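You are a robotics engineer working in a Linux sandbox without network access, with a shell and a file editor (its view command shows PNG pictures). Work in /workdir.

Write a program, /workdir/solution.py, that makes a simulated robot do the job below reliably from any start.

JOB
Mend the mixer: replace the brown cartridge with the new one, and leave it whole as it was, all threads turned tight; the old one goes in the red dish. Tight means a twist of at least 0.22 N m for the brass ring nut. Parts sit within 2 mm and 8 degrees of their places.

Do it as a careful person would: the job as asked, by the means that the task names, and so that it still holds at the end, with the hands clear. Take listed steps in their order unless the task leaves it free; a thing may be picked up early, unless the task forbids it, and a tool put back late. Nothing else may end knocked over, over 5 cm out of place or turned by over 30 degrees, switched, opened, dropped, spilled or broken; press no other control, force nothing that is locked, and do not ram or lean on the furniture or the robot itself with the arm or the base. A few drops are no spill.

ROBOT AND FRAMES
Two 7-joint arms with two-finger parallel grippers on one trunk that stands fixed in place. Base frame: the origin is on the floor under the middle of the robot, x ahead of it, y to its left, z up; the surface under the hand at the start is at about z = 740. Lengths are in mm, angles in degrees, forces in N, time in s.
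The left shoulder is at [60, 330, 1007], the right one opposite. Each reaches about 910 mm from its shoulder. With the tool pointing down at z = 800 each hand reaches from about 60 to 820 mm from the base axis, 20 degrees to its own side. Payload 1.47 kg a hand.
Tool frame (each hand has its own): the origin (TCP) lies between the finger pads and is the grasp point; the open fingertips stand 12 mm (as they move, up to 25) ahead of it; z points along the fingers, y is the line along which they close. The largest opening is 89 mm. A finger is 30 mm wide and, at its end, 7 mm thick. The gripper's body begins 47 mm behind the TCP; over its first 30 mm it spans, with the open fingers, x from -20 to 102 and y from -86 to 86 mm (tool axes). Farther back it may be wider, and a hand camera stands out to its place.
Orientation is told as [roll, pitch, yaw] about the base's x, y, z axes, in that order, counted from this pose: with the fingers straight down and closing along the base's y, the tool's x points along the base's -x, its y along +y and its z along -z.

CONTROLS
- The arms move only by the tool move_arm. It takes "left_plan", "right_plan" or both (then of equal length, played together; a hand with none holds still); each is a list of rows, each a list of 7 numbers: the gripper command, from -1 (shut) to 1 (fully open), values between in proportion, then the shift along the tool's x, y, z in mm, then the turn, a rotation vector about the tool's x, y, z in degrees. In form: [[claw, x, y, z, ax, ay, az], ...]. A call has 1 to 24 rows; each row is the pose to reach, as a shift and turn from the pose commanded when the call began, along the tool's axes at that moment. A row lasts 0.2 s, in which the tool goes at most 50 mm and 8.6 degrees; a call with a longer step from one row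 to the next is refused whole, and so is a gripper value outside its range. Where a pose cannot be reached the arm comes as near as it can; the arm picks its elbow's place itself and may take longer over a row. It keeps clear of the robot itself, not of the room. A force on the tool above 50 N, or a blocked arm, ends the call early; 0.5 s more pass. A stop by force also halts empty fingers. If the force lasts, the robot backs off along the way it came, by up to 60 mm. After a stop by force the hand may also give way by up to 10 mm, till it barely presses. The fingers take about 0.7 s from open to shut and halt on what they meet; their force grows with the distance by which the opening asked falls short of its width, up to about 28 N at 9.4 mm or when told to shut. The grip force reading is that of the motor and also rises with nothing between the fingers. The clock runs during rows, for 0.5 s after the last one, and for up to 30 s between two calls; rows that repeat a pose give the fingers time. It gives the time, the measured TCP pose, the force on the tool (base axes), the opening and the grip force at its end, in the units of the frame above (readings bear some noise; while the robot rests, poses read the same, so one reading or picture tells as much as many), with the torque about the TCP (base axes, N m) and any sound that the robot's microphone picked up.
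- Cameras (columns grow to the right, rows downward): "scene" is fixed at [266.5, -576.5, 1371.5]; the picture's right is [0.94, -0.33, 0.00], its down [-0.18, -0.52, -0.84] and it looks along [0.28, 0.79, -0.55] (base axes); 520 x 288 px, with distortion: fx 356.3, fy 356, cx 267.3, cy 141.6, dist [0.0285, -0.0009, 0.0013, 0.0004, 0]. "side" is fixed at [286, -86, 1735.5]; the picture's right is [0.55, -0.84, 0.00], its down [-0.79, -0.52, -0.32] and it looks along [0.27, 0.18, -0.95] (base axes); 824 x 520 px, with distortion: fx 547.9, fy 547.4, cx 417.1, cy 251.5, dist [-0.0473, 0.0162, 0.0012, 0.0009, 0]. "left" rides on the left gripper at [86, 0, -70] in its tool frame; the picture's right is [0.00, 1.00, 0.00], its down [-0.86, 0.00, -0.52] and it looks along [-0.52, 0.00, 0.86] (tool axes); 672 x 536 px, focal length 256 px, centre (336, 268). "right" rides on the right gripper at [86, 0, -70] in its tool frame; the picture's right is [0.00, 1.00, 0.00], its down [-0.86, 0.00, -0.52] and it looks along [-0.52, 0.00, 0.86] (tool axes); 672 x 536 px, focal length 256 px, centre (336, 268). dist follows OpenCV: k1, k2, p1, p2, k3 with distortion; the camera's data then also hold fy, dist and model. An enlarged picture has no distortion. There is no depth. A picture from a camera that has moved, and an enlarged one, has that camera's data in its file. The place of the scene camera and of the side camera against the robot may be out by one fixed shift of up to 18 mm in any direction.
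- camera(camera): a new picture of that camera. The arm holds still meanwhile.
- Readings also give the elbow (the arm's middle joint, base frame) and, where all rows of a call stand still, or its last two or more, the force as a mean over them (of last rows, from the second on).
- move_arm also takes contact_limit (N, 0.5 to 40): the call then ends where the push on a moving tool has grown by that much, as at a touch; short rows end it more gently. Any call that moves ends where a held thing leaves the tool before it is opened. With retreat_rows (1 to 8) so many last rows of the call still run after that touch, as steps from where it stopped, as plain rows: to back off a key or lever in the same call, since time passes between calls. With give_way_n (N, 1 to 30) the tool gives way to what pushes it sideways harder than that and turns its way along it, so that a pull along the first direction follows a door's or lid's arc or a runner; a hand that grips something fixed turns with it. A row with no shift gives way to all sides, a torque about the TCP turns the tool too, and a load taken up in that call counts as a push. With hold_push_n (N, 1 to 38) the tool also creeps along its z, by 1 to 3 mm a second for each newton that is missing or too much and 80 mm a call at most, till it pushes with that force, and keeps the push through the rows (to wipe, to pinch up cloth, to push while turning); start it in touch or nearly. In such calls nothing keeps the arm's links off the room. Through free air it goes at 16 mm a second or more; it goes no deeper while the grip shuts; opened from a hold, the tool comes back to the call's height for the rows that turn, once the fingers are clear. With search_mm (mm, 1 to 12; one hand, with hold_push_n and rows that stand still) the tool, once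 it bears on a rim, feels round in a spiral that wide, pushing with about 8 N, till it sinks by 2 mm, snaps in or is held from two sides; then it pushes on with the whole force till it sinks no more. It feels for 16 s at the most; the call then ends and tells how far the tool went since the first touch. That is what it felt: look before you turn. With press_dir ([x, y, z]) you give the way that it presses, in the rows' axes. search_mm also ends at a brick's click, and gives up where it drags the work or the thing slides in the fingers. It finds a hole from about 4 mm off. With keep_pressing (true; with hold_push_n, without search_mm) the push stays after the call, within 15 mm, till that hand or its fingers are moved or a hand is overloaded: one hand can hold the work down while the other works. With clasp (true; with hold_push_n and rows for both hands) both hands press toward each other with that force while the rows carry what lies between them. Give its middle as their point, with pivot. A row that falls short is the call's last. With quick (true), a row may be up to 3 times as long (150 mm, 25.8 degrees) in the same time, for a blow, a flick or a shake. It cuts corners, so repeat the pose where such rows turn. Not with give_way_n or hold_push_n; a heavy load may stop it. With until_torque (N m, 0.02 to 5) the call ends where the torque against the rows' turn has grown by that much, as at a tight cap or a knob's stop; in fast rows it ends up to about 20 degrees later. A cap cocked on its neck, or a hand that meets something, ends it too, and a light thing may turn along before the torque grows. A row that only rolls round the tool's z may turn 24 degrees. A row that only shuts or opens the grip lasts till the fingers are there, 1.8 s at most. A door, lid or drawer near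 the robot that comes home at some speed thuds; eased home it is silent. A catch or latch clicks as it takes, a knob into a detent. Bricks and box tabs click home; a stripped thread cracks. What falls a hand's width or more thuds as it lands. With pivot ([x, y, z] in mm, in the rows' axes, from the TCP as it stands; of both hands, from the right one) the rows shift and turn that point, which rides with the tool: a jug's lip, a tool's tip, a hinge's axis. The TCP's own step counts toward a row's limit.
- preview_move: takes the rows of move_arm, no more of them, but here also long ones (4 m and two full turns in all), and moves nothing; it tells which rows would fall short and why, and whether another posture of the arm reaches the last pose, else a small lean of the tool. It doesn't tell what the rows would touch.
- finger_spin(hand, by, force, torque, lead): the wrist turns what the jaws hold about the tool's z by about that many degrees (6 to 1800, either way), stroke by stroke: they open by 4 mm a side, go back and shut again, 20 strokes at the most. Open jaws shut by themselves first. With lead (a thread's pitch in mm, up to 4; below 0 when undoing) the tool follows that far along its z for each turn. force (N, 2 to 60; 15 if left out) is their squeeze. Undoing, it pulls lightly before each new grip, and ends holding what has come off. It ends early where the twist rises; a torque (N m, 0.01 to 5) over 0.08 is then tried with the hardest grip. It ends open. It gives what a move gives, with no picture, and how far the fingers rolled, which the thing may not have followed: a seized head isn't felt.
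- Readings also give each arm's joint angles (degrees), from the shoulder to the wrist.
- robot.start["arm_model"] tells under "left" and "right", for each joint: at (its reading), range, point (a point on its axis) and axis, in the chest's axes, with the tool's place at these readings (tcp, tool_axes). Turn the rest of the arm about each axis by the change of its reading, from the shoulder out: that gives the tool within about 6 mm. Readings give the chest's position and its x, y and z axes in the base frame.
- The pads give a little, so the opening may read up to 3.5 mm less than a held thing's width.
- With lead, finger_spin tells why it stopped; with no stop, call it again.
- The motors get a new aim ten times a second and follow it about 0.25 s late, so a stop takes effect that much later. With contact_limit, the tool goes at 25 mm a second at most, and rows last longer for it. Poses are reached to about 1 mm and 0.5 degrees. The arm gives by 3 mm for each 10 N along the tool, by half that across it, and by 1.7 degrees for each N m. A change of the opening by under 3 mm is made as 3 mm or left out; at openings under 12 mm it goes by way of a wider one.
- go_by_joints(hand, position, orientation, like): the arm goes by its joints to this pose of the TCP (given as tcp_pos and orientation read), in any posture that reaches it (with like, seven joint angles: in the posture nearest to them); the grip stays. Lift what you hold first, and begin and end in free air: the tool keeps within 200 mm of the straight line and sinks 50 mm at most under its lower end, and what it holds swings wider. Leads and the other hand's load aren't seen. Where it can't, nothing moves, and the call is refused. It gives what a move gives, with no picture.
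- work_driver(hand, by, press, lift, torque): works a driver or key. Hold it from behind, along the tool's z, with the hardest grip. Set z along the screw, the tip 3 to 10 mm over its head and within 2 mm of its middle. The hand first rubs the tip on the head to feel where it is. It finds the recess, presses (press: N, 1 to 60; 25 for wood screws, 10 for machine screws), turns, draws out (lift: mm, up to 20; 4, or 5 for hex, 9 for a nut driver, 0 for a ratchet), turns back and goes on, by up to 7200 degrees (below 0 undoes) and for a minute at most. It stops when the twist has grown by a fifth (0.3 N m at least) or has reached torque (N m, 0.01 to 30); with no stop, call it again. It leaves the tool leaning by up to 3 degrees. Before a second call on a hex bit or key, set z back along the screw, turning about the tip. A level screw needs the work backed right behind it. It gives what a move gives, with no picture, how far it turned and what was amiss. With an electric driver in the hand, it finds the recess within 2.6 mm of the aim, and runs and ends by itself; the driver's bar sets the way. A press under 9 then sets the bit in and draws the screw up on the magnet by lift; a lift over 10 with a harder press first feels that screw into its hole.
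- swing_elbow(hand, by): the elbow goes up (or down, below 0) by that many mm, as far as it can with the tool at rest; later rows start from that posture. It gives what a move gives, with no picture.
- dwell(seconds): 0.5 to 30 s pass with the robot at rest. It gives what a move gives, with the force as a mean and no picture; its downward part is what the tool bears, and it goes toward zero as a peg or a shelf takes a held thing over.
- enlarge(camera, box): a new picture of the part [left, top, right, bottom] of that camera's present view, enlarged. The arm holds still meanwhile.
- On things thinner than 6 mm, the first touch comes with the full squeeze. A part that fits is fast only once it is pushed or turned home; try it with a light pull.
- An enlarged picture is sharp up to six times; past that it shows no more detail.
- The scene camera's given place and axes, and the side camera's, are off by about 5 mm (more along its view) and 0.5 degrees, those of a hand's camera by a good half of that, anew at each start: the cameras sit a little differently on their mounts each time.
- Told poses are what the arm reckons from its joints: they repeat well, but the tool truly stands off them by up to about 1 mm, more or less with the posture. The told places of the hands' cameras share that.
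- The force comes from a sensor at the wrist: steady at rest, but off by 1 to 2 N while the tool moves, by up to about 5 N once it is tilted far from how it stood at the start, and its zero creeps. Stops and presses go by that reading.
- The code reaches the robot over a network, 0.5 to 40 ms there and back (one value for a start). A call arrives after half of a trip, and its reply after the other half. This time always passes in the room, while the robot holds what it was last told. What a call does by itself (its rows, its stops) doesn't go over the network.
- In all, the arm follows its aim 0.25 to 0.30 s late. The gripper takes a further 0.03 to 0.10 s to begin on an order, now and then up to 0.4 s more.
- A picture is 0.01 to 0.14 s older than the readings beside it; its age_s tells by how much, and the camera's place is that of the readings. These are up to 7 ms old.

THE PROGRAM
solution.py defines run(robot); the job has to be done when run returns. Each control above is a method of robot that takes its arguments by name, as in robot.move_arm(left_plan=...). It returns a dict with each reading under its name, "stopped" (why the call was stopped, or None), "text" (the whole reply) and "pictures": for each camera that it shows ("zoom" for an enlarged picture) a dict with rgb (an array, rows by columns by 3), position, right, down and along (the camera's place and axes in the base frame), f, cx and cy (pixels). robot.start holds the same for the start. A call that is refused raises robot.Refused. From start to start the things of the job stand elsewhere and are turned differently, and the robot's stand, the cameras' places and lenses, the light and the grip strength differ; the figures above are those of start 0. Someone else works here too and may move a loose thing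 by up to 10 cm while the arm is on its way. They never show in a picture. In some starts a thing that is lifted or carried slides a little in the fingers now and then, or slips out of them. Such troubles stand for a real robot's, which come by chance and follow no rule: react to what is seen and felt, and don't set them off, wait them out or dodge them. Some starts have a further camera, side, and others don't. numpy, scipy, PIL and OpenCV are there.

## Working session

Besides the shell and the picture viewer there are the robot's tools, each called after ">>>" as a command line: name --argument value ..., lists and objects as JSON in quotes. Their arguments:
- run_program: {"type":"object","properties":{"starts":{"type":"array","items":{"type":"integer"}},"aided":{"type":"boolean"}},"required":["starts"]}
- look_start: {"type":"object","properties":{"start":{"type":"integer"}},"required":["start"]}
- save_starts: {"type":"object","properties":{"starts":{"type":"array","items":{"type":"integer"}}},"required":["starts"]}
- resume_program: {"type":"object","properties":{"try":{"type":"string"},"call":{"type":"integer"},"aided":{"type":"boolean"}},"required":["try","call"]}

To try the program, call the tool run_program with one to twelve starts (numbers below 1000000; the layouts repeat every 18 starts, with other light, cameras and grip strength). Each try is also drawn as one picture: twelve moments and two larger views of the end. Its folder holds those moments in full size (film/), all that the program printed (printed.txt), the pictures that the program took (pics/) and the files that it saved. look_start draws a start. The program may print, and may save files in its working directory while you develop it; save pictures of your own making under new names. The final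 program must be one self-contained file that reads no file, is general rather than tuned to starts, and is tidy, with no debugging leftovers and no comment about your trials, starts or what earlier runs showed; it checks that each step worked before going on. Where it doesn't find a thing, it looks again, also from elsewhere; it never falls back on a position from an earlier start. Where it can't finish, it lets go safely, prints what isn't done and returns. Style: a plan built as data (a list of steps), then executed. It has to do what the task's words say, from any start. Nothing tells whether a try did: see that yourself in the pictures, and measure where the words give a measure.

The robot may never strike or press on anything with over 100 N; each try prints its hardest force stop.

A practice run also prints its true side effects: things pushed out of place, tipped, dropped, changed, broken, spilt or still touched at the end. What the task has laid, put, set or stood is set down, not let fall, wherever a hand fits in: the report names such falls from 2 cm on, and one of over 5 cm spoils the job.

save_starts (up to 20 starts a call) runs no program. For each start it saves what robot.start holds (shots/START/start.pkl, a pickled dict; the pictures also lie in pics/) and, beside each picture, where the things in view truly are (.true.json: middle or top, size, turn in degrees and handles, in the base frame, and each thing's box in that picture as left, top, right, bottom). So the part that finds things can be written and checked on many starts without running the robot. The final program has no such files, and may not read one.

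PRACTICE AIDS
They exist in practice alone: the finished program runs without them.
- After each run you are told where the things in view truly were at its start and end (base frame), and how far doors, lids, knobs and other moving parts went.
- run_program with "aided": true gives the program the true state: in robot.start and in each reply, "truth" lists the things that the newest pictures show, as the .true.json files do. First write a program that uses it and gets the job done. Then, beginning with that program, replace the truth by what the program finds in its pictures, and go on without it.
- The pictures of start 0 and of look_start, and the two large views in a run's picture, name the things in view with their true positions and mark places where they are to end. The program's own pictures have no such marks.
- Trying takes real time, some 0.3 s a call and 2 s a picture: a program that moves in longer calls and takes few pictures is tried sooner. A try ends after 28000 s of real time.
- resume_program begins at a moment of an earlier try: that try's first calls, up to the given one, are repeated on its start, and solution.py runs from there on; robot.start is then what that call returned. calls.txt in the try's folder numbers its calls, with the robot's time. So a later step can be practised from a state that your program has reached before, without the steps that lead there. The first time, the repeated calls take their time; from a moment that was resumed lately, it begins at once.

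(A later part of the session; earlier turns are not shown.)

```bash
cd /workdir; cat src/d_find.py src/e_arm.py
```

```text
# ---------------------------------------------------------------- finding things in a view
# Each finder gives a score and a pose.

SURE = 0.55               # the score that a thing needs when it is searched for,
LIKELY = 0.47             # and when it is seen where it is expected


def redness(rgb):
    return (rgb[..., 0] - np.maximum(rgb[..., 1], rgb[..., 2])) / (rgb.sum(-1) + 40)


def blueness(rgb):
    return (rgb[..., 1] + rgb[..., 2] - 2 * rgb[..., 0]) / (rgb.sum(-1) + 40)


def best(hits):
    return max(hits, key=lambda hit: hit[0], default=(0.0, None))


def flat_shifts(half, step):
    return grid(span(half, step), span(half, step), [0])


def patches(view, mask, z, least):
    """Level frames on the mask's patches of at least that area, long side along x, largest first."""
    mask = cv2.morphologyEx(mask.astype(np.uint8), cv2.MORPH_OPEN, np.ones((3, 3), np.uint8))
    found = []
    for outline in cv2.findContours(mask, cv2.RETR_EXTERNAL, cv2.CHAIN_APPROX_NONE)[0]:
        points = view.on_plane(outline[:, 0], z)[:, :2].astype(np.float32)
        middle, (length, width), angle = cv2.minAreaRect(points)
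        if least < cv2.contourArea(points) and max(length, width) < 700 and np.abs(points).max() < 1300:
            found.append((cv2.contourArea(points), pose((*middle, z), angle + 90 * (width > length))))
    return [frame for _, frame in sorted(found, key=lambda patch: -patch[0])]


def find_flat(view, shape, guess, reach, turn):
    """A large level thing within reach and turn of the guess."""
    frame = guess
    for half, step, sweep, twist in ((reach, 4, turn, 3), (4, 1, 3, 1)):
        frames = [frame @ pose(yaw=yaw) for yaw in span(sweep, twist)]
        frame = view.scan(shape, frames, flat_shifts(half, step), step)[0][1]
    frame = view.refine(shape, frame, (5, 5, 0.01, 0.01, 0.01, 5))
    return float(view.scores(shape, frame, np.zeros((1, 3)), 1.5)[0]), frame


def find_board(view):
    rgb = cv2.GaussianBlur(view.rgb, (0, 0), 1.5)
    hits = []
    for patch in patches(view, (blueness(rgb) > 0.12) & (rgb[..., 2] > rgb[..., 0] * 1.25), BOARD, 12000)[:3]:
        facing = wrap(heading(patch) + 90, 180) + 180
        hits.append(find_flat(view, BOARD_TOP, pose(place_of(patch), facing), 180, 9))
    return best(hits)


def find_dish(view, board):
    red = redness(cv2.GaussianBlur(view.rgb, (0, 0), 1.5))
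    reds = view.masked(np.interp(red, [0.11, 0.19], [0, 1]))
    hits = []
    for patch in patches(view, red > 0.17, BOARD + 15, 700)[:3]:
        x, y, _ = place_of(inverse(board) @ patch)
        guess = pose((*patch[:2, 3], BOARD if abs(x) < 110 and abs(y) < 275 else TABLE), heading(patch))
        score, frame = find_flat(reds, DISH, guess, 48, 90)
        if np.median(redness(view.colours(apply(frame, grid([-40, 0, 40], [-32, 32], [12]))))) > 0.06:
            hits.append((score, frame))
    return best(hits)


def has_its_colours(view, part, frame, spots=BODY_SPOTS):
    if part.kind is LEVER_KIND:
        red, blue = blueness(view.colours(apply(frame, DOTS)))
        return blue - red > 0.08
    if part.kind is CARTRIDGE_KIND:
        return (np.percentile(blueness(view.colours(apply(frame, spots))), 70) > 0.2) == part.blue
    return True


def turned_to_key(view, frame):
    """Of the turns at which a cartridge's square stem looks about the same, the one with the red key at x."""
    def evidence(turned):
        spots = apply(turned, KEY_SPOTS)
        shown = view.shows(spots) & CARTRIDGE.shows(KEY_SPOTS, apply(inverse(turned), place_of(view.camera)))
        if not shown.any():
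            return 0.06
        return np.percentile(redness(view.colours(spots[shown])), 75) - max(body, 0) + 0.04 * (shown.sum() < 3)

    body = np.median(redness(view.colours(apply(frame, SHOULDER_SPOTS))))
    return max((frame @ pose(yaw=yaw + off) for off in (0, -12, 12) for yaw in (0, 90, 180, 270)), key=evidence)


def best_spin(view, shape, frame, half):
    frames = [frame @ pose(yaw=yaw) for yaw in span(half, 3)]
    return view.scan(shape, frames, flat_shifts(2, 0.7), 0.7)[0][1]


def find_part(view, part, guess):
    """A part close to the guess; one that lies keeps the guessed turn about its own axis."""
    kind = part.kind
    slack = (5, 5, 0.2, 0.1, 0.1, 5 if lies(guess) else 0.001)
    frames = [guess]
    if lies(guess):
        middle = apply(guess, (0, 0, 30))
        frames = [moved(guess, turn=(0, 0, yaw)) for yaw in span(15, 3)]
        frames = [moved(frame, middle - apply(frame, (0, 0, 30))) for frame in frames]
    frame = view.refine(kind.rough, view.scan(kind.rough, frames, flat_shifts(9, 1), 1)[0][1], slack)
    if kind is CARTRIDGE_KIND:
        frame = turned_to_key(view, best_spin(view, STEM, frame, 45))
    if kind.period:
        frame = best_spin(view, kind.shape, frame, 24 if kind is CARTRIDGE_KIND else kind.period / 2)
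        frame = view.refine(kind.shape, frame, slack[:5] + (5,))
    score = view.score(kind.shape, frame) * has_its_colours(view, part, frame)
    return score, frame @ pose(yaw=-heading(inverse(guess) @ frame)) if lies(guess) else frame


def find_seated(view, shape, guess, period, rise=0.0, reach=7):
    """A shape on the tap's axis."""
    frames = [guess @ pose(yaw=yaw) for yaw in span(min(period / 2, 15), 3)]
    shifts = grid(span(reach, 1), span(reach, 1), span(rise, 1))
    fits = [view.refine(shape, frame, (5, 5, 0.1 + rise, 0.05, 0.05, 5 if period else 0.001))
            for _, frame in view.scan(shape, frames, shifts, 1)[:2]]
    return best((view.score(shape, fit), fit) for fit in fits)


def find_on_tap(view, part, tap):
    """The part that is uppermost on the tap, or the bare mouth."""
    if part is None:
        return find_seated(view, MOUTH, tap, 0)
    kind = part.kind
    shape = NECK if kind is CARTRIDGE_KIND else kind.shape
    score, frame = find_seated(view, shape, part.pose, kind.period, 4 if kind is NUT_KIND else 0)
    return score * has_its_colours(view, part, frame, NECK_SPOTS), frame


def find_in_hand(view, kind, expected):
    """A held part, given where it would be had it not slid."""
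    axes = view.tool[:3, :3]
    middle = (0, 0, kind.height * 0.75)
    for swing, spin, slide in ((12, 12, 8), (28, 42, 14)):
        frames = [moved(expected @ pose(yaw=yaw), turn=axes[:, 1] * pitch)
                  for yaw in span(min(spin, kind.period / 2), 6) for pitch in span(swing, 4)]
        frames = [moved(frame, apply(expected, middle) - apply(frame, middle)) for frame in frames]
        shifts = grid(span(slide, 1), span(1, 1), span(slide, 1)) @ axes.T
        fits = [view.refine(kind.shape, frame, (5, 1, 5, 1, 5, 5 if kind.period else 0.001), axes)
                for _, frame in view.scan(kind.shape, frames, shifts, 1)[:4]]
        score, frame = best((view.score(kind.shape, fit), fit) for fit in fits)
        if score > SURE:
            break
    return score, frame


def candidates(view, part, around, reach, floor):
    """Likely poses of a part within reach of a place; floor tells what is under a point."""
    stances = [pose(yaw=heading(around))]
    if part.kind is CARTRIDGE_KIND:
        stances += [pose((0, 0, LYING_AXIS), yaw, 90) for yaw in range(0, 360, 15)]
    hits = []
    for cell in flat_shifts(reach, 60) + place_of(around) * (1, 1, 0):
        shifts = flat_shifts(30, 2)
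        floors = np.stack([floor(cell + shifts + margin) for margin in level(np.arange(0, 360, 90), 7)])
        for z, stance in itertools.product(np.unique(floors), stances):
            frame, open_ = moved(stance, cell + (0, 0, z)), (floors == z).any(0)
            if part.kind is CARTRIDGE_KIND:
                tint = blueness(view.colours(apply(frame, SHOULDER_SPOTS[::2]) + shifts[:, None]))
                open_ &= (tint > 0.3 if part.blue else tint < -0.1).sum(1) >= 2
            if open_.any():
                hits += view.scan(part.kind.rough, [frame], shifts[open_], 2)
    chosen = []
    for score, frame in sorted(hits, key=lambda hit: -hit[0]):
        if score > 0.3 and len(chosen) < 4 and all(differ(frame, other, 8, 20) for other in chosen):
            chosen.append(frame)
    return chosen


# ---------------------------------------------------------------- the arms

UPPER_ARM, FOREARM = 299.0, 350.0
WRIST_BEHIND, WRIST_ASIDE = 247.0, 76.0
WRIST_ZERO = -176.0       # the last joint's angle when the camera is on the elbow's side
ELBOW_UP = [0, -40, 0, 130, 0, 90, WRIST_ZERO + 30]
BODY_BOXES = [((-22, -88, -77), (104, 88, -47)), ((-45, -70, -130), (104, 70, -100)),
              ((-50, -50, -300), (50, 50, -160))]


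def unit(vectors):
    return vectors / (np.linalg.norm(vectors, axis=-1, keepdims=True) + 1e-9)


def lean_of(tools):
    return np.degrees(np.arccos(np.clip(-tools[..., 2, 2], -1, 1)))


def hand_points(*openings):
    """Points that fill the hand at these openings, in the tool frame."""
    boxes = [(box, 17) for opening in openings for box in hand_boxes(opening)[1:]]
    boxes += zip(BODY_BOXES, (26, 38, 50))
    return np.vstack([grid(*(np.linspace(a, b, math.ceil((b - a) / spacing) + 1) for a, b in zip(*box)))
                      for box, spacing in boxes])


def hand_corners(opening):
    return np.vstack([grid(*zip(*box)) for box in hand_boxes(opening)[1:] + BODY_BOXES])


def part_points(kind):
    return np.vstack([level(np.arange(0, 360, 45), radius) + (x, 0, z) for x0, x1, radius, z0, z1 in kind.bulk
                      for x in np.arange(x0, x1 + 1, 25) for z in (z0, z1)])


class Arm:
    """One arm with its gripper and its camera."""

    def __init__(self, robot, side):
        self.robot, self.side = robot, side
        self.sign = 1 if side == 'left' else -1
        self.shoulder = np.add(robot.start['chest position'], (60, 330 * self.sign, 0))
        self.full_stretch = UPPER_ARM + FOREARM - 11
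        self.reading = robot.start
        self.aim = self.tool
        self.claw = 1.0
        self.mount = CAMERA_MOUNT
        self.heard = ''
        self.held = None      # the part that it carries,
        self.hold = None      # that part's pose in the tool frame,
        self.model = None     # what it is recognised by,
        self.width = 0.0      # and its width between the jaws
        self.rest = self.upright(self.shoulder + (270, 0, 90), 30)

    @property
    def tool(self):
        roll, pitch, yaw = self.reading[self.side + '_orientation']
        return tool_pose(self.reading[self.side + '_tcp_pos'], yaw, pitch, roll)

    @property
    def opening(self):
        return self.reading[self.side + '_width']

    @property
    def push(self):
        return self.reading[self.side + '_ft_force'][2]

    @property
    def twist(self):
        return self.reading[self.side + '_ft_torque'][2]

    @property
    def wrist(self):
        return self.reading[self.side + '_joint angles'][6] - WRIST_ZERO

    def bearing(self, place):
        return np.degrees(np.arctan2(place[1] - self.shoulder[1], place[0] - self.shoulder[0]))

    def upright(self, place, wrist):
        """The hand pointing straight down at this place, with the wrist turned that far."""
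        return tool_pose(place, self.bearing(place) + self.sign * wrist)

    def posture(self, tools):
        """For poses of the hand: the arm's stretch, the wrist's turn and the wrist's bend."""
        shoulder = np.einsum('...ji,...j->...i', tools[..., :3, :3], self.shoulder - tools[..., :3, 3])
        aside = unit(shoulder * (1, 1, 0))
        line = shoulder - aside * WRIST_ASIDE + (0, 0, WRIST_BEHIND)
        stretch, line, up = np.linalg.norm(line, axis=-1), unit(line), tools[..., 2, :3]
        up = unit(up - line * (up * line).sum(-1, keepdims=True))
        cos = np.clip((FOREARM ** 2 + stretch ** 2 - UPPER_ARM ** 2) / (2 * FOREARM * stretch), -1, 1)[..., None]
        elbow = line * cos + up * np.sqrt(1 - cos ** 2)
        wrist = np.degrees(self.sign * np.arctan2(elbow[..., 1], elbow[..., 0])) % 360
        return stretch, wrist, np.degrees(np.arctan2((elbow * aside).sum(-1), -elbow[..., 2]))

    def strain(self, tools, leeway=0.0):
        """How awkward the poses are for the arm; infinite where they are out of its reach."""
        stretch, wrist, bend = self.posture(tools)
        slack = np.minimum.reduce([self.full_stretch - stretch, 165 - np.abs(wrist - 180), bend - 38, 165 - bend])
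        return np.where(slack >= -leeway, lean_of(tools) + np.maximum(14 - slack, 0), np.inf)

    def within_reach(self, tool):
        """The pose, leaned outward about the TCP if it is too far off as it is."""
        outward = level(self.bearing(place_of(tool)) - 90)
        leaned = (moved(tool, turn=outward * lean) for lean in range(12))
        return next((other for other in leaned if self.posture(other)[0] <= self.full_stretch + 3), tool)

    def winding(self, tools):
        """About the yaw of the poses, counted along the wrist's range."""
        return self.bearing(tools[..., :3, 3].T) + self.sign * self.posture(tools)[1]

    def stance(self, tool, wrist=None):
        """A pose as six numbers: place, lean, and a yaw that is counted along the wrist's range."""
        lean = unit(np.cross((0, 0, -1), tool[:3, 2])) * lean_of(tool)
        wrist = self.posture(tool)[1] if wrist is None else wrist
        about = self.bearing(place_of(tool)) + self.sign * wrist
        return np.r_[place_of(tool), lean[:2], about + wrap(tool_angles(moved(tool, turn=-lean))[0] - about)]

    def sweep(self, start, end, step, turn):
        """Poses from one stance to another, drawn in where they would be out of reach."""
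        change = end - start
        swing = np.linalg.norm(change[3:5]) + abs(change[5])
        count = math.ceil(max(np.linalg.norm(change[:3]) / step, swing / turn, 1))
        poses = []
        for stance in np.linspace(start, end, count + 1)[1:]:
            tool = moved(tool_pose(stance[:3], stance[5]), turn=(*stance[3:5], 0))
            excess = max(self.posture(tool)[0] - self.full_stretch - 4, 0)
            poses.append(moved(tool, level(self.bearing(stance), -1.15 * excess)))
        return poses

    def unfold(self):
        """Go to rest with the elbow straight up: from that posture the arm reaches all round."""
        self.reading = self.robot.go_by_joints(hand=self.side, position=place_of(self.rest).tolist(),
                                               orientation=tool_angles(self.rest)[::-1].tolist(), like=ELBOW_UP)
        self.aim = self.tool

    def play(self, poses, **limits):
        """Go through the poses; tells why the arm stopped early, if it did."""
        while poses:
            rows = []
            for change in inverse(self.aim) @ np.array(poses[:24]):
                turn = Rotation.from_matrix(change[:3, :3]).as_rotvec(degrees=True)
                if np.linalg.norm(turn) > 150 and rows:
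                    break
                rows.append([self.claw, *place_of(change).round(3).tolist(), *turn.round(3).tolist()])
            self.reading = self.robot.move_arm(**{self.side + '_plan': rows}, **limits)
            self.heard += str(self.reading.get('heard') or '')
            if self.reading['stopped']:
                self.aim = self.tool
                return self.reading['stopped']
            self.aim, poses = poses[len(rows) - 1], poses[len(rows):]
        return None

    def line(self, goal, step=30.0):
        return self.play(straight(self.aim, goal, step))

    def touch(self, goal, force, step):
        """Go slowly toward the goal; tells whether something stopped the hand on the way."""
        return self.play(straight(self.aim, goal, step, 3), contact_limit=force) is not None

    def roll(self, angle, rise, step, **limits):
        """Turn about the upright through the TCP; tells why it stopped early, if it did."""
        shares = np.linspace(0, 1, math.ceil(abs(angle) / step + 1e-6) + 1)[1:]
        return self.play([moved(self.aim, (0, 0, rise * share), (0, 0, angle * share)) for share in shares], **limits)

    def settle(self, goal, within=0.7):
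        """Take out what the readings show to be left of the way to the goal."""
        for _ in range(3):
            if not differ(self.tool, goal, within, 0.6):
                break
            self.aim = self.tool
            self.line(goal)

    def grip(self, opening):
        self.claw = float(np.clip(2 * opening / MAX_OPENING - 1, -1, 1))
        self.play([self.aim] * 2)

    def holds(self):
        return abs(self.opening - self.width) < 4

    def view(self, picture):
        return View(picture, self.tool, self.mount, self.opening)

    def look(self):
        return self.view(self.robot.camera(camera=self.side)['pictures'][self.side])

    def look_closely(self, point, radius):
        """An enlarged picture of what lies within the radius of a point."""
        whole = self.view(self.robot.start['pictures'][self.side])
        half = np.clip(radius * whole.scale(point), 45, 260) * np.array([1.25, 1])
        middle = np.clip(whole.project(point), half, whole.size - half)
        box = np.r_[middle - half, middle + half].round().astype(int).tolist()
        return self.view(self.robot.enlarge(camera=self.side, box=box)['pictures']['zoom'])
```

```bash
cd /workdir; cat src/f_room.py src/g1_scout.py
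```

```text
# ---------------------------------------------------------------- the room

@dataclass
class Prism:
    """A rounded rectangle that is solid from the floor up to its top."""
    frame: np.ndarray
    x0: float
    x1: float
    half_width: float
    radius: float
    top: float

    def aside(self, points):
        x, y, _ = np.moveaxis(apply(inverse(self.frame), points), -1, 0)
        along, across = np.maximum(self.x0 - x, x - self.x1), np.abs(y) - self.half_width
        return np.hypot(np.maximum(along, 0), np.maximum(across, 0)) - self.radius

    def gap(self, points):
        return np.maximum(self.aside(points), points[..., 2] - self.top)


def footing(frame):
    """A level frame under a part's foot; x runs along the part if it lies."""
    if lies(frame):
        return pose(place_of(frame) - (0, 0, LYING_AXIS), axis_heading(frame))
    return pose(place_of(frame), heading(frame))


def carried(frames, points):
    """The points in the room for each of the frames that they ride on."""
    return np.einsum('nij,pj->npi', frames[:, :3, :3], points) + frames[:, None, :3, 3]


class Room:
    """Where the things are."""

    def __init__(self):
        self.board = self.tap = self.dish = None
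        self.parts = {'lever': Part('lever', LEVER_KIND),
                      'dome': Part('dome', DOME_KIND),
                      'nut': Part('ring nut', NUT_KIND),
                      'old': Part('old cartridge', CARTRIDGE_KIND),
                      'new': Part('new cartridge', CARTRIDGE_KIND, blue=True)}

    def over_tap(self, frame):
        return frame is not None and apart(frame, self.tap) < 6 and not lies(frame)

    def stack(self):
        """The parts on the tap, from the bottom up."""
        return sorted((part for part in self.parts.values() if self.over_tap(part.pose)),
                      key=lambda part: part.kind.seat)

    def move_tap(self, frame):
        for part in self.stack():
            part.pose = frame @ inverse(self.tap) @ part.pose
        self.tap = frame

    def in_dish(self, part):
        if part.pose is None:
            return False
        x, y, _ = apply(inverse(self.dish) @ part.pose, (0, 0, 20))
        return abs(x) < 34 and abs(y) < 24

    def surfaces(self):
        """What a part can stand on, from the bottom up."""
        found = [Prism(self.board, -105, 105, 270, 0, BOARD), Prism(self.tap, -60, 100, 60, 0, BLOCK_TOP)]
        if self.dish is not None:
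            found.insert(1, Prism(self.dish, -50, 50, 40, 0, self.dish[2, 3] + DISH_FLOOR - BOARD))
        return found

    def floor(self, points):
        heights = np.full(np.shape(points)[:-1], TABLE)
        for surface in self.surfaces():
            heights = np.where(surface.aside(points) <= 0, surface.top, heights)
        return heights

    def floor_gap(self, points):
        """How far the points are from the table, the other surfaces and the tap's rim."""
        gaps = [surface.gap(points) for surface in self.surfaces() + [Prism(self.tap, 0, 0, 0, 25, RIM)]]
        return np.minimum.reduce(gaps + [points[..., 2] - TABLE]) - 0.5

    def things(self, without, at_tap):
        found = [Prism(self.tap, 20, 105, 0, 14, RIM - 15), Prism(self.tap, -60, 100, 60, 0, BLOCK_TOP - 5)]
        if not at_tap:
            found.append(Prism(self.tap, 0, 0, 0, 26, RIM))
        if self.dish is not None:
            for yaw, half, out in ((0, 54, 44), (90, 44, 54), (180, 54, 44), (270, 44, 54)):
                wall = self.dish @ pose(yaw=yaw) @ pose((0, out, 0))
                found.append(Prism(wall, -half, half, 0, 1, self.dish[2, 3] + 22))
        for part in self.parts.values():
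            if part is without or part.pose is None or at_tap and self.over_tap(part.pose):
                continue
            foot = footing(part.pose)
            for x0, x1, radius, z0, z1 in part.kind.bulk:
                if lies(part.pose):
                    found.append(Prism(foot, z0 + 8, z1 - 8, 0, radius + 2, foot[2, 3] + LYING_AXIS + radius))
                else:
                    found.append(Prism(foot, x0, x1, 0, radius, foot[2, 3] + z1))
        return found

    def leaflet_gap(self, points):
        """The leaflet leans back; it stands behind the board and behind every loose part."""
        back = inverse(self.tap)
        foot = min([-150] + [apply(back @ part.pose, part_points(part.kind))[:, 0].min()
                             for part in self.parts.values() if part.pose is not None])
        return (apply(back, points)[..., 0] - foot) * 0.87 + (points[..., 2] - TABLE) * 0.5

    def thing_gap(self, points, without=None, at_tap=False):
        """How far the points are from everything that must not be touched, less a margin."""
        gaps = [thing.gap(points) for thing in self.things(without, at_tap)]
        return np.minimum.reduce(gaps + [self.leaflet_gap(points)]) - 5

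    def gaps(self, tools, points, without=None):
        """The room that is left round points that ride on the hand, for each of its poses."""
        points = carried(np.array(tools), points)
        return np.minimum(self.floor_gap(points), self.thing_gap(points, without)).min(-1)

    def free_spots(self, part, frames):
        """The frames at which the part would be clear of the rest, as (cost, frame), best first."""
        frames = np.array(frames)
        gaps = self.thing_gap(carried(frames, part_points(part.kind)) * (1, 1, 0) + (0, 0, BOARD), part).min(-1)
        spots = [(max(45 - gap, 0) + 0.05 * apart(frame, self.tap), frame)
                 for gap, frame in zip(gaps, frames) if gap > 10]
        return sorted(spots, key=lambda spot: spot[0])


# ---------------------------------------------------------------- moving and looking

SPREAD = 22.0             # how much wider than a part the jaws open,
NARROW_SPREAD = 9.0       # and how much where other things stand close by
LIFT = 35.0               # how high a part is lifted off the table before it is carried
DOT_VIEWS = [((0, 0, 83), 25), ((0, 0, 83), 115), ((0, 0, 83), 205), ((0, 0, 83), 295),
             ((-60, 40, 123), 205), ((-60, 40, 123), 115)]


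def fit_mount(sightings, dots):
    """The camera's pose on the hand and the dots' places that agree best with the dots' pixels."""
    def misses(values):
        found = []
        for view, pixels in sightings:
            view.mount = moved(CAMERA_MOUNT, values[:3], values[3:6])
            found.append((view.project(dots + np.c_[values[6:].reshape(2, 2), (0, 0)]) - pixels) / view.scale(dots[0]))
        return np.r_[np.ravel(found) / 0.2, values[:3] / 2.5, values[3:6] / 0.3]

    fit = least_squares(misses, np.zeros(10), loss='soft_l1', f_scale=2)
    return moved(CAMERA_MOUNT, fit.x[:3], fit.x[3:6]), fit.x[6:].reshape(2, 2).mean(0), np.abs(fit.fun).max()


class Scout:
    """Brings the hands where they are wanted and finds things with their cameras."""

    def __init__(self, robot):
        self.robot = robot
        self.left, self.right = self.arms = Arm(robot, 'left'), Arm(robot, 'right')
        self.active = self.left
        self.room = Room()

    def bulk(self, arm, *openings):
        points = hand_points(arm.opening, *openings)
        return np.vstack([points, apply(arm.hold, part_points(arm.held.kind))]) if arm.held else points

    def route(self, arm, goal, points):
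        """The corners of the lowest way up, across and down that is clear of everything."""
        start, end = arm.stance(arm.aim, arm.wrist), arm.stance(goal)
        if self.room.tap is None:
            return [start, end]
        least = self.room.gaps([arm.aim, goal], points, arm.held).min()
        ways = []
        for height, inward in itertools.product(max(start[2], end[2]) + np.arange(0, 200, 20), (0, 90)):
            up, down = (np.r_[stance[:2], height, stance[3:]] for stance in (start, end))
            middle = (up + down) / 2
            middle[:3] -= level(arm.bearing(middle), inward)
            corners = [start, up, middle, down, end]
            gaps = [self.room.gaps([arm.aim] * (leg == 0) + arm.sweep(*corners[leg:leg + 2], 12, 6), points, arm.held)
                    for leg in range(4)]
            across = min(gaps[1].min(), gaps[2].min())
            ways.append((min(across - 10, min(gaps[0].min(), gaps[3].min()) - min(least, 0) + 2), corners))
            if ways[-1][0] >= 0:
                break
        spare, corners = best(ways)
        if spare < -10:
            raise Trouble('there is no clear way for the hand')
        return corners

    def travel(self, arm, goal, opening=None):
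        """Go to the goal through free air; the other hand makes room first."""
        other = self.right if arm is self.left else self.left
        if goal is not arm.rest and apart(other.aim, other.rest) > 20:
            self.travel(other, other.rest)
        self.active = arm
        corners = self.route(arm, goal, self.bulk(arm, opening or arm.opening))
        if opening:
            arm.claw = 2 * opening / MAX_OPENING - 1
        legs = [arm.sweep(start, end, 36, 7.5) for start, end in zip(corners, corners[1:])
                if np.abs(end - start).max() > 0.05]
        stopped = arm.play([tool for leg in legs for tool in leg + leg[-1:]] or [goal])
        self.check_hold(arm)
        if stopped:
            raise Trouble(f'the {arm.side} hand was stopped on its way')
        if differ(arm.tool, goal, 2.5, 1.2):
            arm.settle(goal)
        if differ(arm.tool, goal, 3, 2):
            arm.aim, arm.full_stretch = arm.tool, arm.full_stretch - 3
            if goal is not arm.rest:
                self.travel(arm, arm.rest)
                arm.unfold()
            raise Trouble(f'the {arm.side} hand fell short')

    def check_hold(self, arm):
        """Notice a part that has left the fingers."""
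        if arm.held and not arm.holds():
            arm.grip(0)
            if arm.opening < 5:
                part, arm.held = arm.held, None
                part.last_place = place_of(arm.tool @ arm.hold)
                raise Trouble(f'the {part.name} slipped out of the fingers')

    def lookout(self, point, wrist):
        """An arm, and a pose from which its camera sees the point past the fingers."""
        points = hand_points(MAX_OPENING)
        for arm in self.arms:
            outward = level(arm.bearing(point) - 90)
            tools = [moved(arm.upright(point, wrist), turn=outward * lean) @ pose((0, 0, -distance))
                     for lean in range(0, 41, 8) for distance in (190, 230)]
            for tool, strain, gap in zip(tools, arm.strain(np.array(tools)), self.room.gaps(tools, points)):
                if np.isfinite(strain) and gap > 15:
                    return arm, tool
        return None

    def overviews(self, places):
        """Arms that look at the places, each from several sides in turn, nearest guesses first."""
        sides = (30, 120, 300, 210)
        order = sorted(itertools.product(range(len(places)), range(len(sides))), key=sum)
        for place, side in order:
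            point = np.r_[places[place][:2], BOARD + 20]
            found = self.lookout(point, sides[side])
            if found:
                self.travel(*found, MAX_OPENING)
                yield found[0], point

    def round_the_tap(self):
        return list(apply(self.room.tap, [(-20, 160, 0), (20, -160, 0), (140, 0, 0), (0, 320, 0)]))

    def find_work(self):
        """Find the board, and on it the tap."""
        views = [arm.view(self.robot.start['pictures'][arm.side]) for arm in self.arms]
        score, board = best(find_board(view) for view in views)
        for arm in (self.right, self.left):
            arm.unfold()
        for place in ((450, 150, 1130), (450, -50, 1130), (450, 350, 1130), (600, 150, 1080)):
            if score > SURE:
                break
            self.travel(self.left, self.left.upright(place, 25))
            score, board = find_board(self.left.look())
        if score < SURE:
            raise Trouble('the work board is not to be seen')
        room = self.room
        room.board, room.tap = board, board @ pose((-22, 0, RIM - BOARD))
        for key in ('lever', 'dome', 'nut', 'old'):
            room.parts[key].pose = raised(room.tap, room.parts[key].kind.seat)
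        self.find_tap()

    def find_tap(self):
        """Find the tap's block from some way off."""
        for arm, _ in self.overviews([place_of(self.room.tap)]):
            score, frame = find_flat(arm.look(), BLOCK, self.room.tap, 120, 24)
            if score > 0.65:
                return self.room.move_tap(frame)
        raise Trouble('the tap is not to be seen')

    def hover(self, shift, wrist):
        """Hold the open left hand at this shift from the tap's mouth."""
        arm = self.left
        self.travel(arm, arm.within_reach(arm.upright(place_of(self.room.tap) + shift, wrist)), MAX_OPENING)

    def calibrate(self):
        """Measure how the left camera sits on its hand, from several views of the lever's dots."""
        arm, room, lever = self.left, self.room, self.room.parts['lever']
        sightings = []
        for shift, wrist in DOT_VIEWS:
            self.hover(shift, wrist)
            view = arm.look_closely(apply(lever.pose, (0, 0, 26)), 36)
            score, frame = find_seated(view, LEVER, lever.pose, 360, rise=4, reach=12)
            if score > SURE:
                frame = view.refine(DOT_RINGS, frame, (5, 5, 0.01, 0.01, 0.01, 5), reaches=(1, 0.7, 0.5, 0.5))
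                sightings.append((view, view.project(apply(frame, DOTS))))
                arm.mount, shift, worst = fit_mount(sightings, apply(lever.pose, DOTS))
                room.move_tap(moved(room.tap, (*shift, 0)))
        if len(sightings) < 4 or worst > 4:
            self.find_tap()
            raise Trouble('the views of the lever do not agree')

    def inspect_tap(self):
        """Measure the tap and the part that is uppermost on it, from above and with an empty hand."""
        arm, room = self.left, self.room
        top = room.stack()[-1] if room.stack() else None
        for wrist in (25, 25, 115, 205):
            self.hover((0, 0, 83), wrist)
            score, block = find_flat(arm.look(), BLOCK, room.tap, 12, 6)
            if score < SURE:
                self.find_tap()
                continue
            room.move_tap(block)
            view = arm.look_closely(place_of(room.tap) + (0, 0, 28 if top else 0), 38)
            score, frame = find_on_tap(view, top, room.tap)
            if score > 0.6 and apart(frame, arm.tool) < 5:
                room.move_tap(pose((*frame[:2, 3], RIM), heading(block)))
                if top:
                    top.pose = frame
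                return view
        if top:
            top.pose, top.last_place = None, place_of(room.tap)
        raise Trouble(f'the {top.name if top else "mouth"} is not seen in its place on the tap')

    def see(self, arm, part, guess):
        """A close look for a part at a guessed pose; gives a score and its pose."""
        return find_part(arm.look_closely(apply(guess, (0, 0, part.kind.height / 2)), 52), part, guess)

    def confirm(self, arm, part):
        """Whether the part is about where it should be; if not, it counts as missing."""
        score, frame = self.see(arm, part, part.pose)
        part.last_place, part.pose = place_of(part.pose), frame if score > LIKELY else None
        return score > LIKELY

    def locate(self, part):
        """Search for the part if it is missing."""
        room = self.room
        if part.pose is not None:
            return
        places = self.round_the_tap()
        if part.last_place is not None:
            places.insert(0, part.last_place)
            if apart(pose(part.last_place), room.tap) < 40 and self.fell_on_tap(part):
                return
        for arm, point in self.overviews(places):
            guesses = candidates(arm.look(), part, pose(point, heading(room.tap)), 180, room.floor)
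            score, frame = best(self.see(arm, part, guess) for guess in guesses)
            if score > SURE:
                part.pose = frame
                return
        raise Trouble(f'the {part.name} is not to be seen')

    def fell_on_tap(self, part):
        part.pose = raised(self.room.tap, part.kind.rest)
        try:
            self.inspect_tap()
        except Trouble:
            part.pose = None
        return part.pose is not None

    def see_dish(self, arm):
        score, frame = find_dish(arm.look(), self.room.board)
        if score > SURE:
            self.room.dish = frame
        return score > SURE

    def locate_dish(self):
        last = [] if self.room.dish is None else [place_of(self.room.dish)]
        if not any(self.see_dish(arm) for arm, _ in self.overviews(last + self.round_the_tap())):
            raise Trouble('the red dish is not to be seen')
```

```bash
cd /workdir; cat src/g2_hand.py
```

```text
# ---------------------------------------------------------------- taking and setting down

def grasps(part):
    """The ways to take a part: for each width between the jaws, the hand's poses over the part's footing."""
    kind, found = part.kind, {}

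    def add(width, tips, spin):
        found.setdefault(width, []).append(tips @ tool_pose((0, 0, fingertip(width)), spin))

    if lies(part.pose):
        for lean, roll, spin in itertools.product(span(54, 3), span(24, 6), (0, 180)):
            (cos, sin, _), (upright, aslant, _) = level(lean), level(abs(roll))
            axis = pose((0, 0, LYING_AXIS), roll=roll)
            for width, gap in ((kind.width, 3.5), (2 * LYING_AXIS, 3.5), (2 * LYING_AXIS, 10)):
                corner = (LYING_AXIS - gap - (width / 2 + 12) * aslant) / upright
                depth = corner - 15 * abs(sin)
                along = 33 + 15 * cos if width == kind.width else 16 - depth * sin / cos
                if corner > 4 and (lean >= 0 or width > kind.width):
                    add(width, axis @ pose((along, 0, -depth), pitch=lean), spin)
    else:
        least = RIM + 2.5 - part.pose[2, 3] if kind is NUT_KIND and part.pose[2, 3] > RIM - 20 else 0
        for lean, spin in itertools.product(span(32 if kind is CARTRIDGE_KIND else 24, 4), kind.spins):
            height = max(kind.tips, kind.lowest + 15 * abs(math.sin(math.radians(lean))), least)
            add(kind.width, pose((0, 0, height), spin, lean), 180)
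    return {width: np.array(ways) for width, ways in found.items()}


@dataclass
class Move:
    cost: float
    arm: Arm
    width: float
    hold: np.ndarray
    target: np.ndarray
    spread: float = SPREAD


class Handler(Scout):
    """Takes parts and sets them down.  Targets are lists of (cost, pose of the part)."""

    def strain(self, arm, tools, leeway=0.0):
        """The arm's strain in these poses and a little above them."""
        worst = np.maximum(arm.strain(tools, leeway), arm.strain(raised(tools, 50), leeway))
        return worst + 0.02 * arm.posture(tools)[1]

    def crowding(self, tools, part, width, at, spread=SPREAD):
        """How tight it is for the hand to take or leave the part; infinite where it does not fit."""
        points = carried(tools, hand_points(width, width + spread))
        gap = self.room.thing_gap(points, part, self.room.over_tap(at)).min(-1)
        fits = (gap >= -2) & (self.room.floor_gap(points).min(-1) >= 0)
        return np.where(fits, np.interp(gap, [-2, 3, 15], [40, 12, 0]) + SPREAD - spread, np.inf)

    def easiest(self, arm, part, width, starts, holds, costs, targets, leeway=0.0):
        """The move that brings the part from one of the hand's starts to a target with the least effort."""
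        if not len(holds) or not targets:
            return None
        frames = np.array([frame for _, frame in targets])
        tools = (frames[None] @ inverse(holds)[:, None]).reshape(-1, 4, 4)
        costs = np.add.outer(costs, [cost for cost, _ in targets]).ravel() + self.strain(arm, tools, leeway)
        costs += 0.1 * np.abs(arm.winding(tools) - np.repeat(arm.winding(starts), len(frames)))
        lowest = (tools[:, 2, :3] @ hand_corners(width).T).min(1) + tools[:, 2, 3] + leeway
        costs[lowest < np.tile(self.room.floor(frames[:, :3, 3]), len(holds))] = np.inf
        order, move = np.argsort(costs), None
        for batch in np.array_split(order[:2400], 60):
            if not len(batch) or costs[batch[0]] >= (move.cost if move else np.inf):
                break
            total = costs[batch] + self.crowding(raised(tools[batch], leeway), part, width, frames[0])
            if total.min() < (move.cost if move else np.inf):
                hold, target = divmod(batch[total.argmin()], len(frames))
                move = Move(total.min(), arm, width, holds[hold], frames[target])
        return move

    def choose(self, part, targets):
        """The easiest way to bring the part to a target in one go; only the left hand works on the tap."""
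        room, moves = self.room, []
        on_tap = room.over_tap(part.pose) or any(room.over_tap(frame) for _, frame in targets)
        if on_tap and lies(part.pose):
            return None
        for arm, (width, ways) in itertools.product(self.arms[:1 if on_tap else 2], grasps(part).items()):
            tools = footing(part.pose) @ ways
            tools = tools[np.isfinite(self.strain(arm, tools))]
            for spread in (SPREAD, NARROW_SPREAD):
                costs = self.strain(arm, tools) + self.crowding(tools, part, width, part.pose, spread)
                starts, costs = tools[np.isfinite(costs)], costs[np.isfinite(costs)] + 10 * (arm is self.right)
                move = self.easiest(arm, part, width, starts, inverse(starts) @ part.pose, costs, targets)
                if move:
                    moves.append(replace(move, spread=spread))
        return min(moves, key=lambda move: move.cost, default=None)

    def best_target(self, arm, targets):
        """The easiest move to a target for the part as it is held now."""
        return self.easiest(arm, arm.held, arm.width, arm.tool[None], arm.hold[None], [0], targets, leeway=3.5)

    def board_places(self):
        return apply(self.room.board, grid(span(75, 25), span(237.5, 25), [0]))

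    def parking(self, part):
        """Targets on the board where the left hand can take the part again from straight above."""
        places = [place for place in self.board_places()
                  if np.isfinite(self.strain(self.left, self.left.upright(place + (0, 0, 65), 180)))]
        if part.kind is LEVER_KIND:
            frames = [pose(place, yaw) for place in places for yaw in range(0, 360, 15)]
            return self.room.free_spots(part, frames)[:300]
        spots = self.room.free_spots(part, [pose(place) for place in places])[:16]
        return [(cost, frame @ pose(yaw=yaw)) for cost, frame in spots for yaw in range(0, 360, 20)]

    def as_held(self, arm):
        """Targets on the board for the held part, turned just as it is."""
        frame = arm.tool @ arm.hold
        frame = moved(frame, (*-frame[:2, 3], -apply(arm.tool, self.bulk(arm))[:, 2].min()))
        spots = self.room.free_spots(arm.held, [moved(frame, place) for place in self.board_places()])
        return [(cost + 200, spot) for cost, spot in spots]

    def turning_places(self, part):
        """Targets on the board where a lying part could be taken so as to stand it up."""
        middle = moved(part.pose, -apply(footing(part.pose), (35, 0, 0)))
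        frames = [pose(place, yaw) @ middle for place in self.board_places()[::3] for yaw in range(0, 360, 20)]
        frames = [frame for frame in frames if (self.room.floor(apply(frame, [(0, 0, -8), (0, 0, 38)])) == BOARD).all()]
        ways = grasps(part)[part.kind.width]
        ways = ways[(lean_of(ways) > 42) & (np.abs(ways[:, 2, 1]) < 0.01)]
        targets = []
        for cost, frame in self.room.free_spots(part, frames)[:150]:
            tools = footing(frame) @ ways
            effort = (self.strain(self.left, tools) + self.crowding(tools, part, part.kind.width, frame)).min()
            if np.isfinite(effort) and differ(frame, part.pose, 20, 15):
                targets.append((cost + effort, frame))
        return targets

    def stopovers(self, part):
        """What can be moved where to make the part easier to take: the part itself, or its neighbours."""
        yield part, self.parking(part)
        if lies(part.pose):
            yield part, self.turning_places(part)
        loose = [other for other in self.room.parts.values() if other is not part and other.pose is not None
                 and not self.room.over_tap(other.pose) and apart(other.pose, part.pose) < 130]
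        for other in sorted(loose, key=lambda other: apart(other.pose, part.pose)):
            yield other, [place for place in self.parking(other) if apart(place[1], other.pose) > 40]

    def make_ready(self, part, targets):
        """Rearrange things until one move can bring the part to a target; gives that move."""
        for _ in range(6):
            self.locate(part)
            move = self.choose(part, targets(part))
            if move:
                return move
            for thing, places in self.stopovers(part):
                move = self.choose(thing, places)
                if move:
                    break
            else:
                raise Trouble(f'no hand can get at the {part.name}')
            if self.pick(thing, move):
                self.put(move.arm, lambda _: places)
            self.locate(thing)
        raise Trouble(f'the {part.name} cannot be brought into a good position')

    def fetch(self, part, targets):
        """Take the part so that it can go to one of its targets; gives the arm that holds it."""
        for _ in range(5):
            move = self.make_ready(part, targets)
            if self.pick(part, move):
                return move.arm
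        raise Trouble(f'the {part.name} does not keep its place')

    def pick(self, part, move):
        """Take and lift the part; False if it turns out not to be where it was thought to be."""
        arm, kind, room = move.arm, part.kind, self.room
        on_tap, thought = room.over_tap(part.pose), part.pose
        way = inverse(footing(thought)) @ thought @ inverse(move.hold)
        rise = self.rise(part)

        def grasp():
            return footing(part.pose) @ way

        def as_thought():
            return self.confirm(arm, part) and not differ(footing(thought), footing(part.pose), 8, 9)

        if on_tap:
            self.inspect_tap()
        self.travel(arm, raised(grasp(), rise), move.width + move.spread)
        if not on_tap and not as_thought():
            return False
        arm.settle(raised(grasp(), rise), 1.2)
        if arm.touch(grasp(), 5, 5) or not on_tap and not as_thought():
            arm.line(raised(arm.aim, rise))
            return False
        arm.settle(grasp())
        self.take_hold(arm, part, move.width)
        if on_tap and kind is NUT_KIND:
            self.unscrew(part)
        self.lift(arm, part, RIM + kind.clear + 8 - part.pose[2, 3] if on_tap else LIFT)
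        return True

    def take_hold(self, arm, part, width):
        arm.width = width
        arm.grip(0)
        if not arm.holds():
            self.let_go(arm, part)
            raise Trouble(f'the jaws missed the {part.name}')

    def rise(self, part):
        """How far over its grasp the hand is clear of the part."""
        if self.room.over_tap(part.pose):
            return RIM + 58 - max(part.pose[2, 3] + part.kind.tips, RIM + 2.5)
        return 48 if lies(part.pose) else part.kind.height - part.kind.tips + 14

    def lift(self, arm, part, height):
        arm.model = part.kind.as_round() if lies(part.pose) else part.kind
        arm.held, arm.hold, part.pose = part, inverse(arm.tool) @ part.pose, None
        top = arm.within_reach(raised(arm.aim, height))
        for _ in range(4):
            stopped = arm.touch(top, part.kind.pull, 4)
            self.check_hold(arm)
            if not stopped:
                return self.look_in_hand(arm)
        self.release(arm)
        raise Trouble(f'the {part.name} does not come free')

    def look_in_hand(self, arm):
        """See how the part sits in the fingers; tells whether it was seen."""
        expected = arm.tool @ arm.hold
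        view = arm.look_closely(apply(expected, (0, 0, arm.model.height * 0.6)), 45)
        score, frame = find_in_hand(view, arm.model, expected)
        if score > LIKELY:
            arm.hold = inverse(arm.tool) @ frame
        return score > LIKELY

    def lower(self, arm, tool, enough):
        """Lower the held part until it bears; gives the height by which it stays over the tool pose."""
        for _ in range(6):
            before = arm.tool[2, 3]
            arm.touch(raised(arm.aim, tool[2, 3] - 11 - arm.aim[2, 3]), 3, 2.5)
            self.check_hold(arm)
            short = arm.tool[2, 3] - tool[2, 3]
            if short < enough or before - arm.tool[2, 3] < 0.7:
                break
        return short

    def let_go(self, arm, part):
        arm.grip(arm.width + SPREAD)
        arm.aim = arm.tool
        arm.line(arm.within_reach(raised(arm.aim, self.rise(part))), 20)

    def release(self, arm, frame=None):
        part, arm.held = arm.held, None
        part.pose = arm.tool @ arm.hold if frame is None else frame
        self.let_go(arm, part)

    def put(self, arm, targets, watch=lambda arm: None):
        """Set the held part down at the easiest of its targets; watch looks at the place on arrival."""
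        part, refused, target = arm.held, [], None
        for _ in range(6):
            places = [place for place in targets(part) if all(apart(place[1], other) > 30 for other in refused)]
            near = [place for place in places if target is not None and not differ(place[1], target, 6, 10)]
            move = self.best_target(arm, near)
            if move:
                tool = move.target @ inverse(arm.hold)
                arm.line(raised(tool, LIFT))
                if -10.5 < self.lower(arm, tool, 4) < 4:
                    self.release(arm, move.target)
                    return self.confirm(arm, part)
                arm.line(raised(tool, LIFT), 10)
                refused.append(target)
                continue
            move = self.best_target(arm, places)
            if not move:
                break
            target = move.target
            self.travel(arm, raised(target @ inverse(arm.hold), LIFT))
            self.look_in_hand(arm)
            watch(arm)
        raise Trouble(f'the {part.name} cannot be set down where it should go')

    def nut_grasp(self, nut, wrist):
        """The left hand on two opposite corners of the nut, with the wrist turned about that far."""
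        tips = max(nut.pose[2, 3] + nut.kind.tips, RIM + 2.5)
        tool = self.left.upright((*nut.pose[:2, 3], tips + fingertip(nut.kind.width)), wrist)
        return moved(tool, turn=(0, 0, wrap(heading(nut.pose) - heading(tool), nut.kind.period)))

    def regrip_nut(self, nut, wrist):
        """Open, turn the wrist back and shut again; gives the twist that is read with open jaws."""
        arm, goal = self.left, self.nut_grasp(nut, wrist)
        start, end = arm.stance(arm.aim, arm.wrist), arm.stance(goal)
        arm.grip(nut.kind.width + 14)
        arm.roll(end[5] - start[5], goal[2, 3] - arm.aim[2, 3], 20)
        arm.line(goal)
        arm.settle(goal)
        idle = arm.twist
        self.take_hold(arm, nut, nut.kind.width)
        return idle

    def turn_nut(self, nut, angle, step, **limits):
        """Turn the nut counter-clockwise, following its thread; tells why the turn stopped early, if it did."""
        arm, before = self.left, heading(self.left.tool)
        stopped = arm.roll(angle, THREAD_PITCH * angle / 360, step, **limits)
        turned = angle / 2 + wrap(heading(arm.tool) - before - angle / 2)
        height = np.clip(nut.pose[2, 3] + THREAD_PITCH * turned / 360, RIM + nut.kind.seat, RIM + nut.kind.rest)
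        nut.pose = pose((*nut.pose[:2, 3], height), heading(nut.pose) + turned)
        return stopped

    def unscrew(self, nut):
        """Turn the nut, stroke by stroke, until it follows a light pull."""
        arm = self.left
        for _ in range(8):
            if nut.pose[2, 3] > RIM + nut.kind.rest - 1.5:
                low, before = arm.aim, arm.tool[2, 3]
                arm.line(raised(low, 3.5))
                if arm.tool[2, 3] - before > 2.1:
                    nut.pose = raised(nut.pose, arm.tool[2, 3] - before)
                    return
                arm.line(low)
            self.regrip_nut(nut, 30)
            self.turn_nut(nut, 20, 5)
            self.turn_nut(nut, 280, 14)
        self.let_go(arm, nut)
        raise Trouble(f'the {nut.name} does not come off its thread')
```

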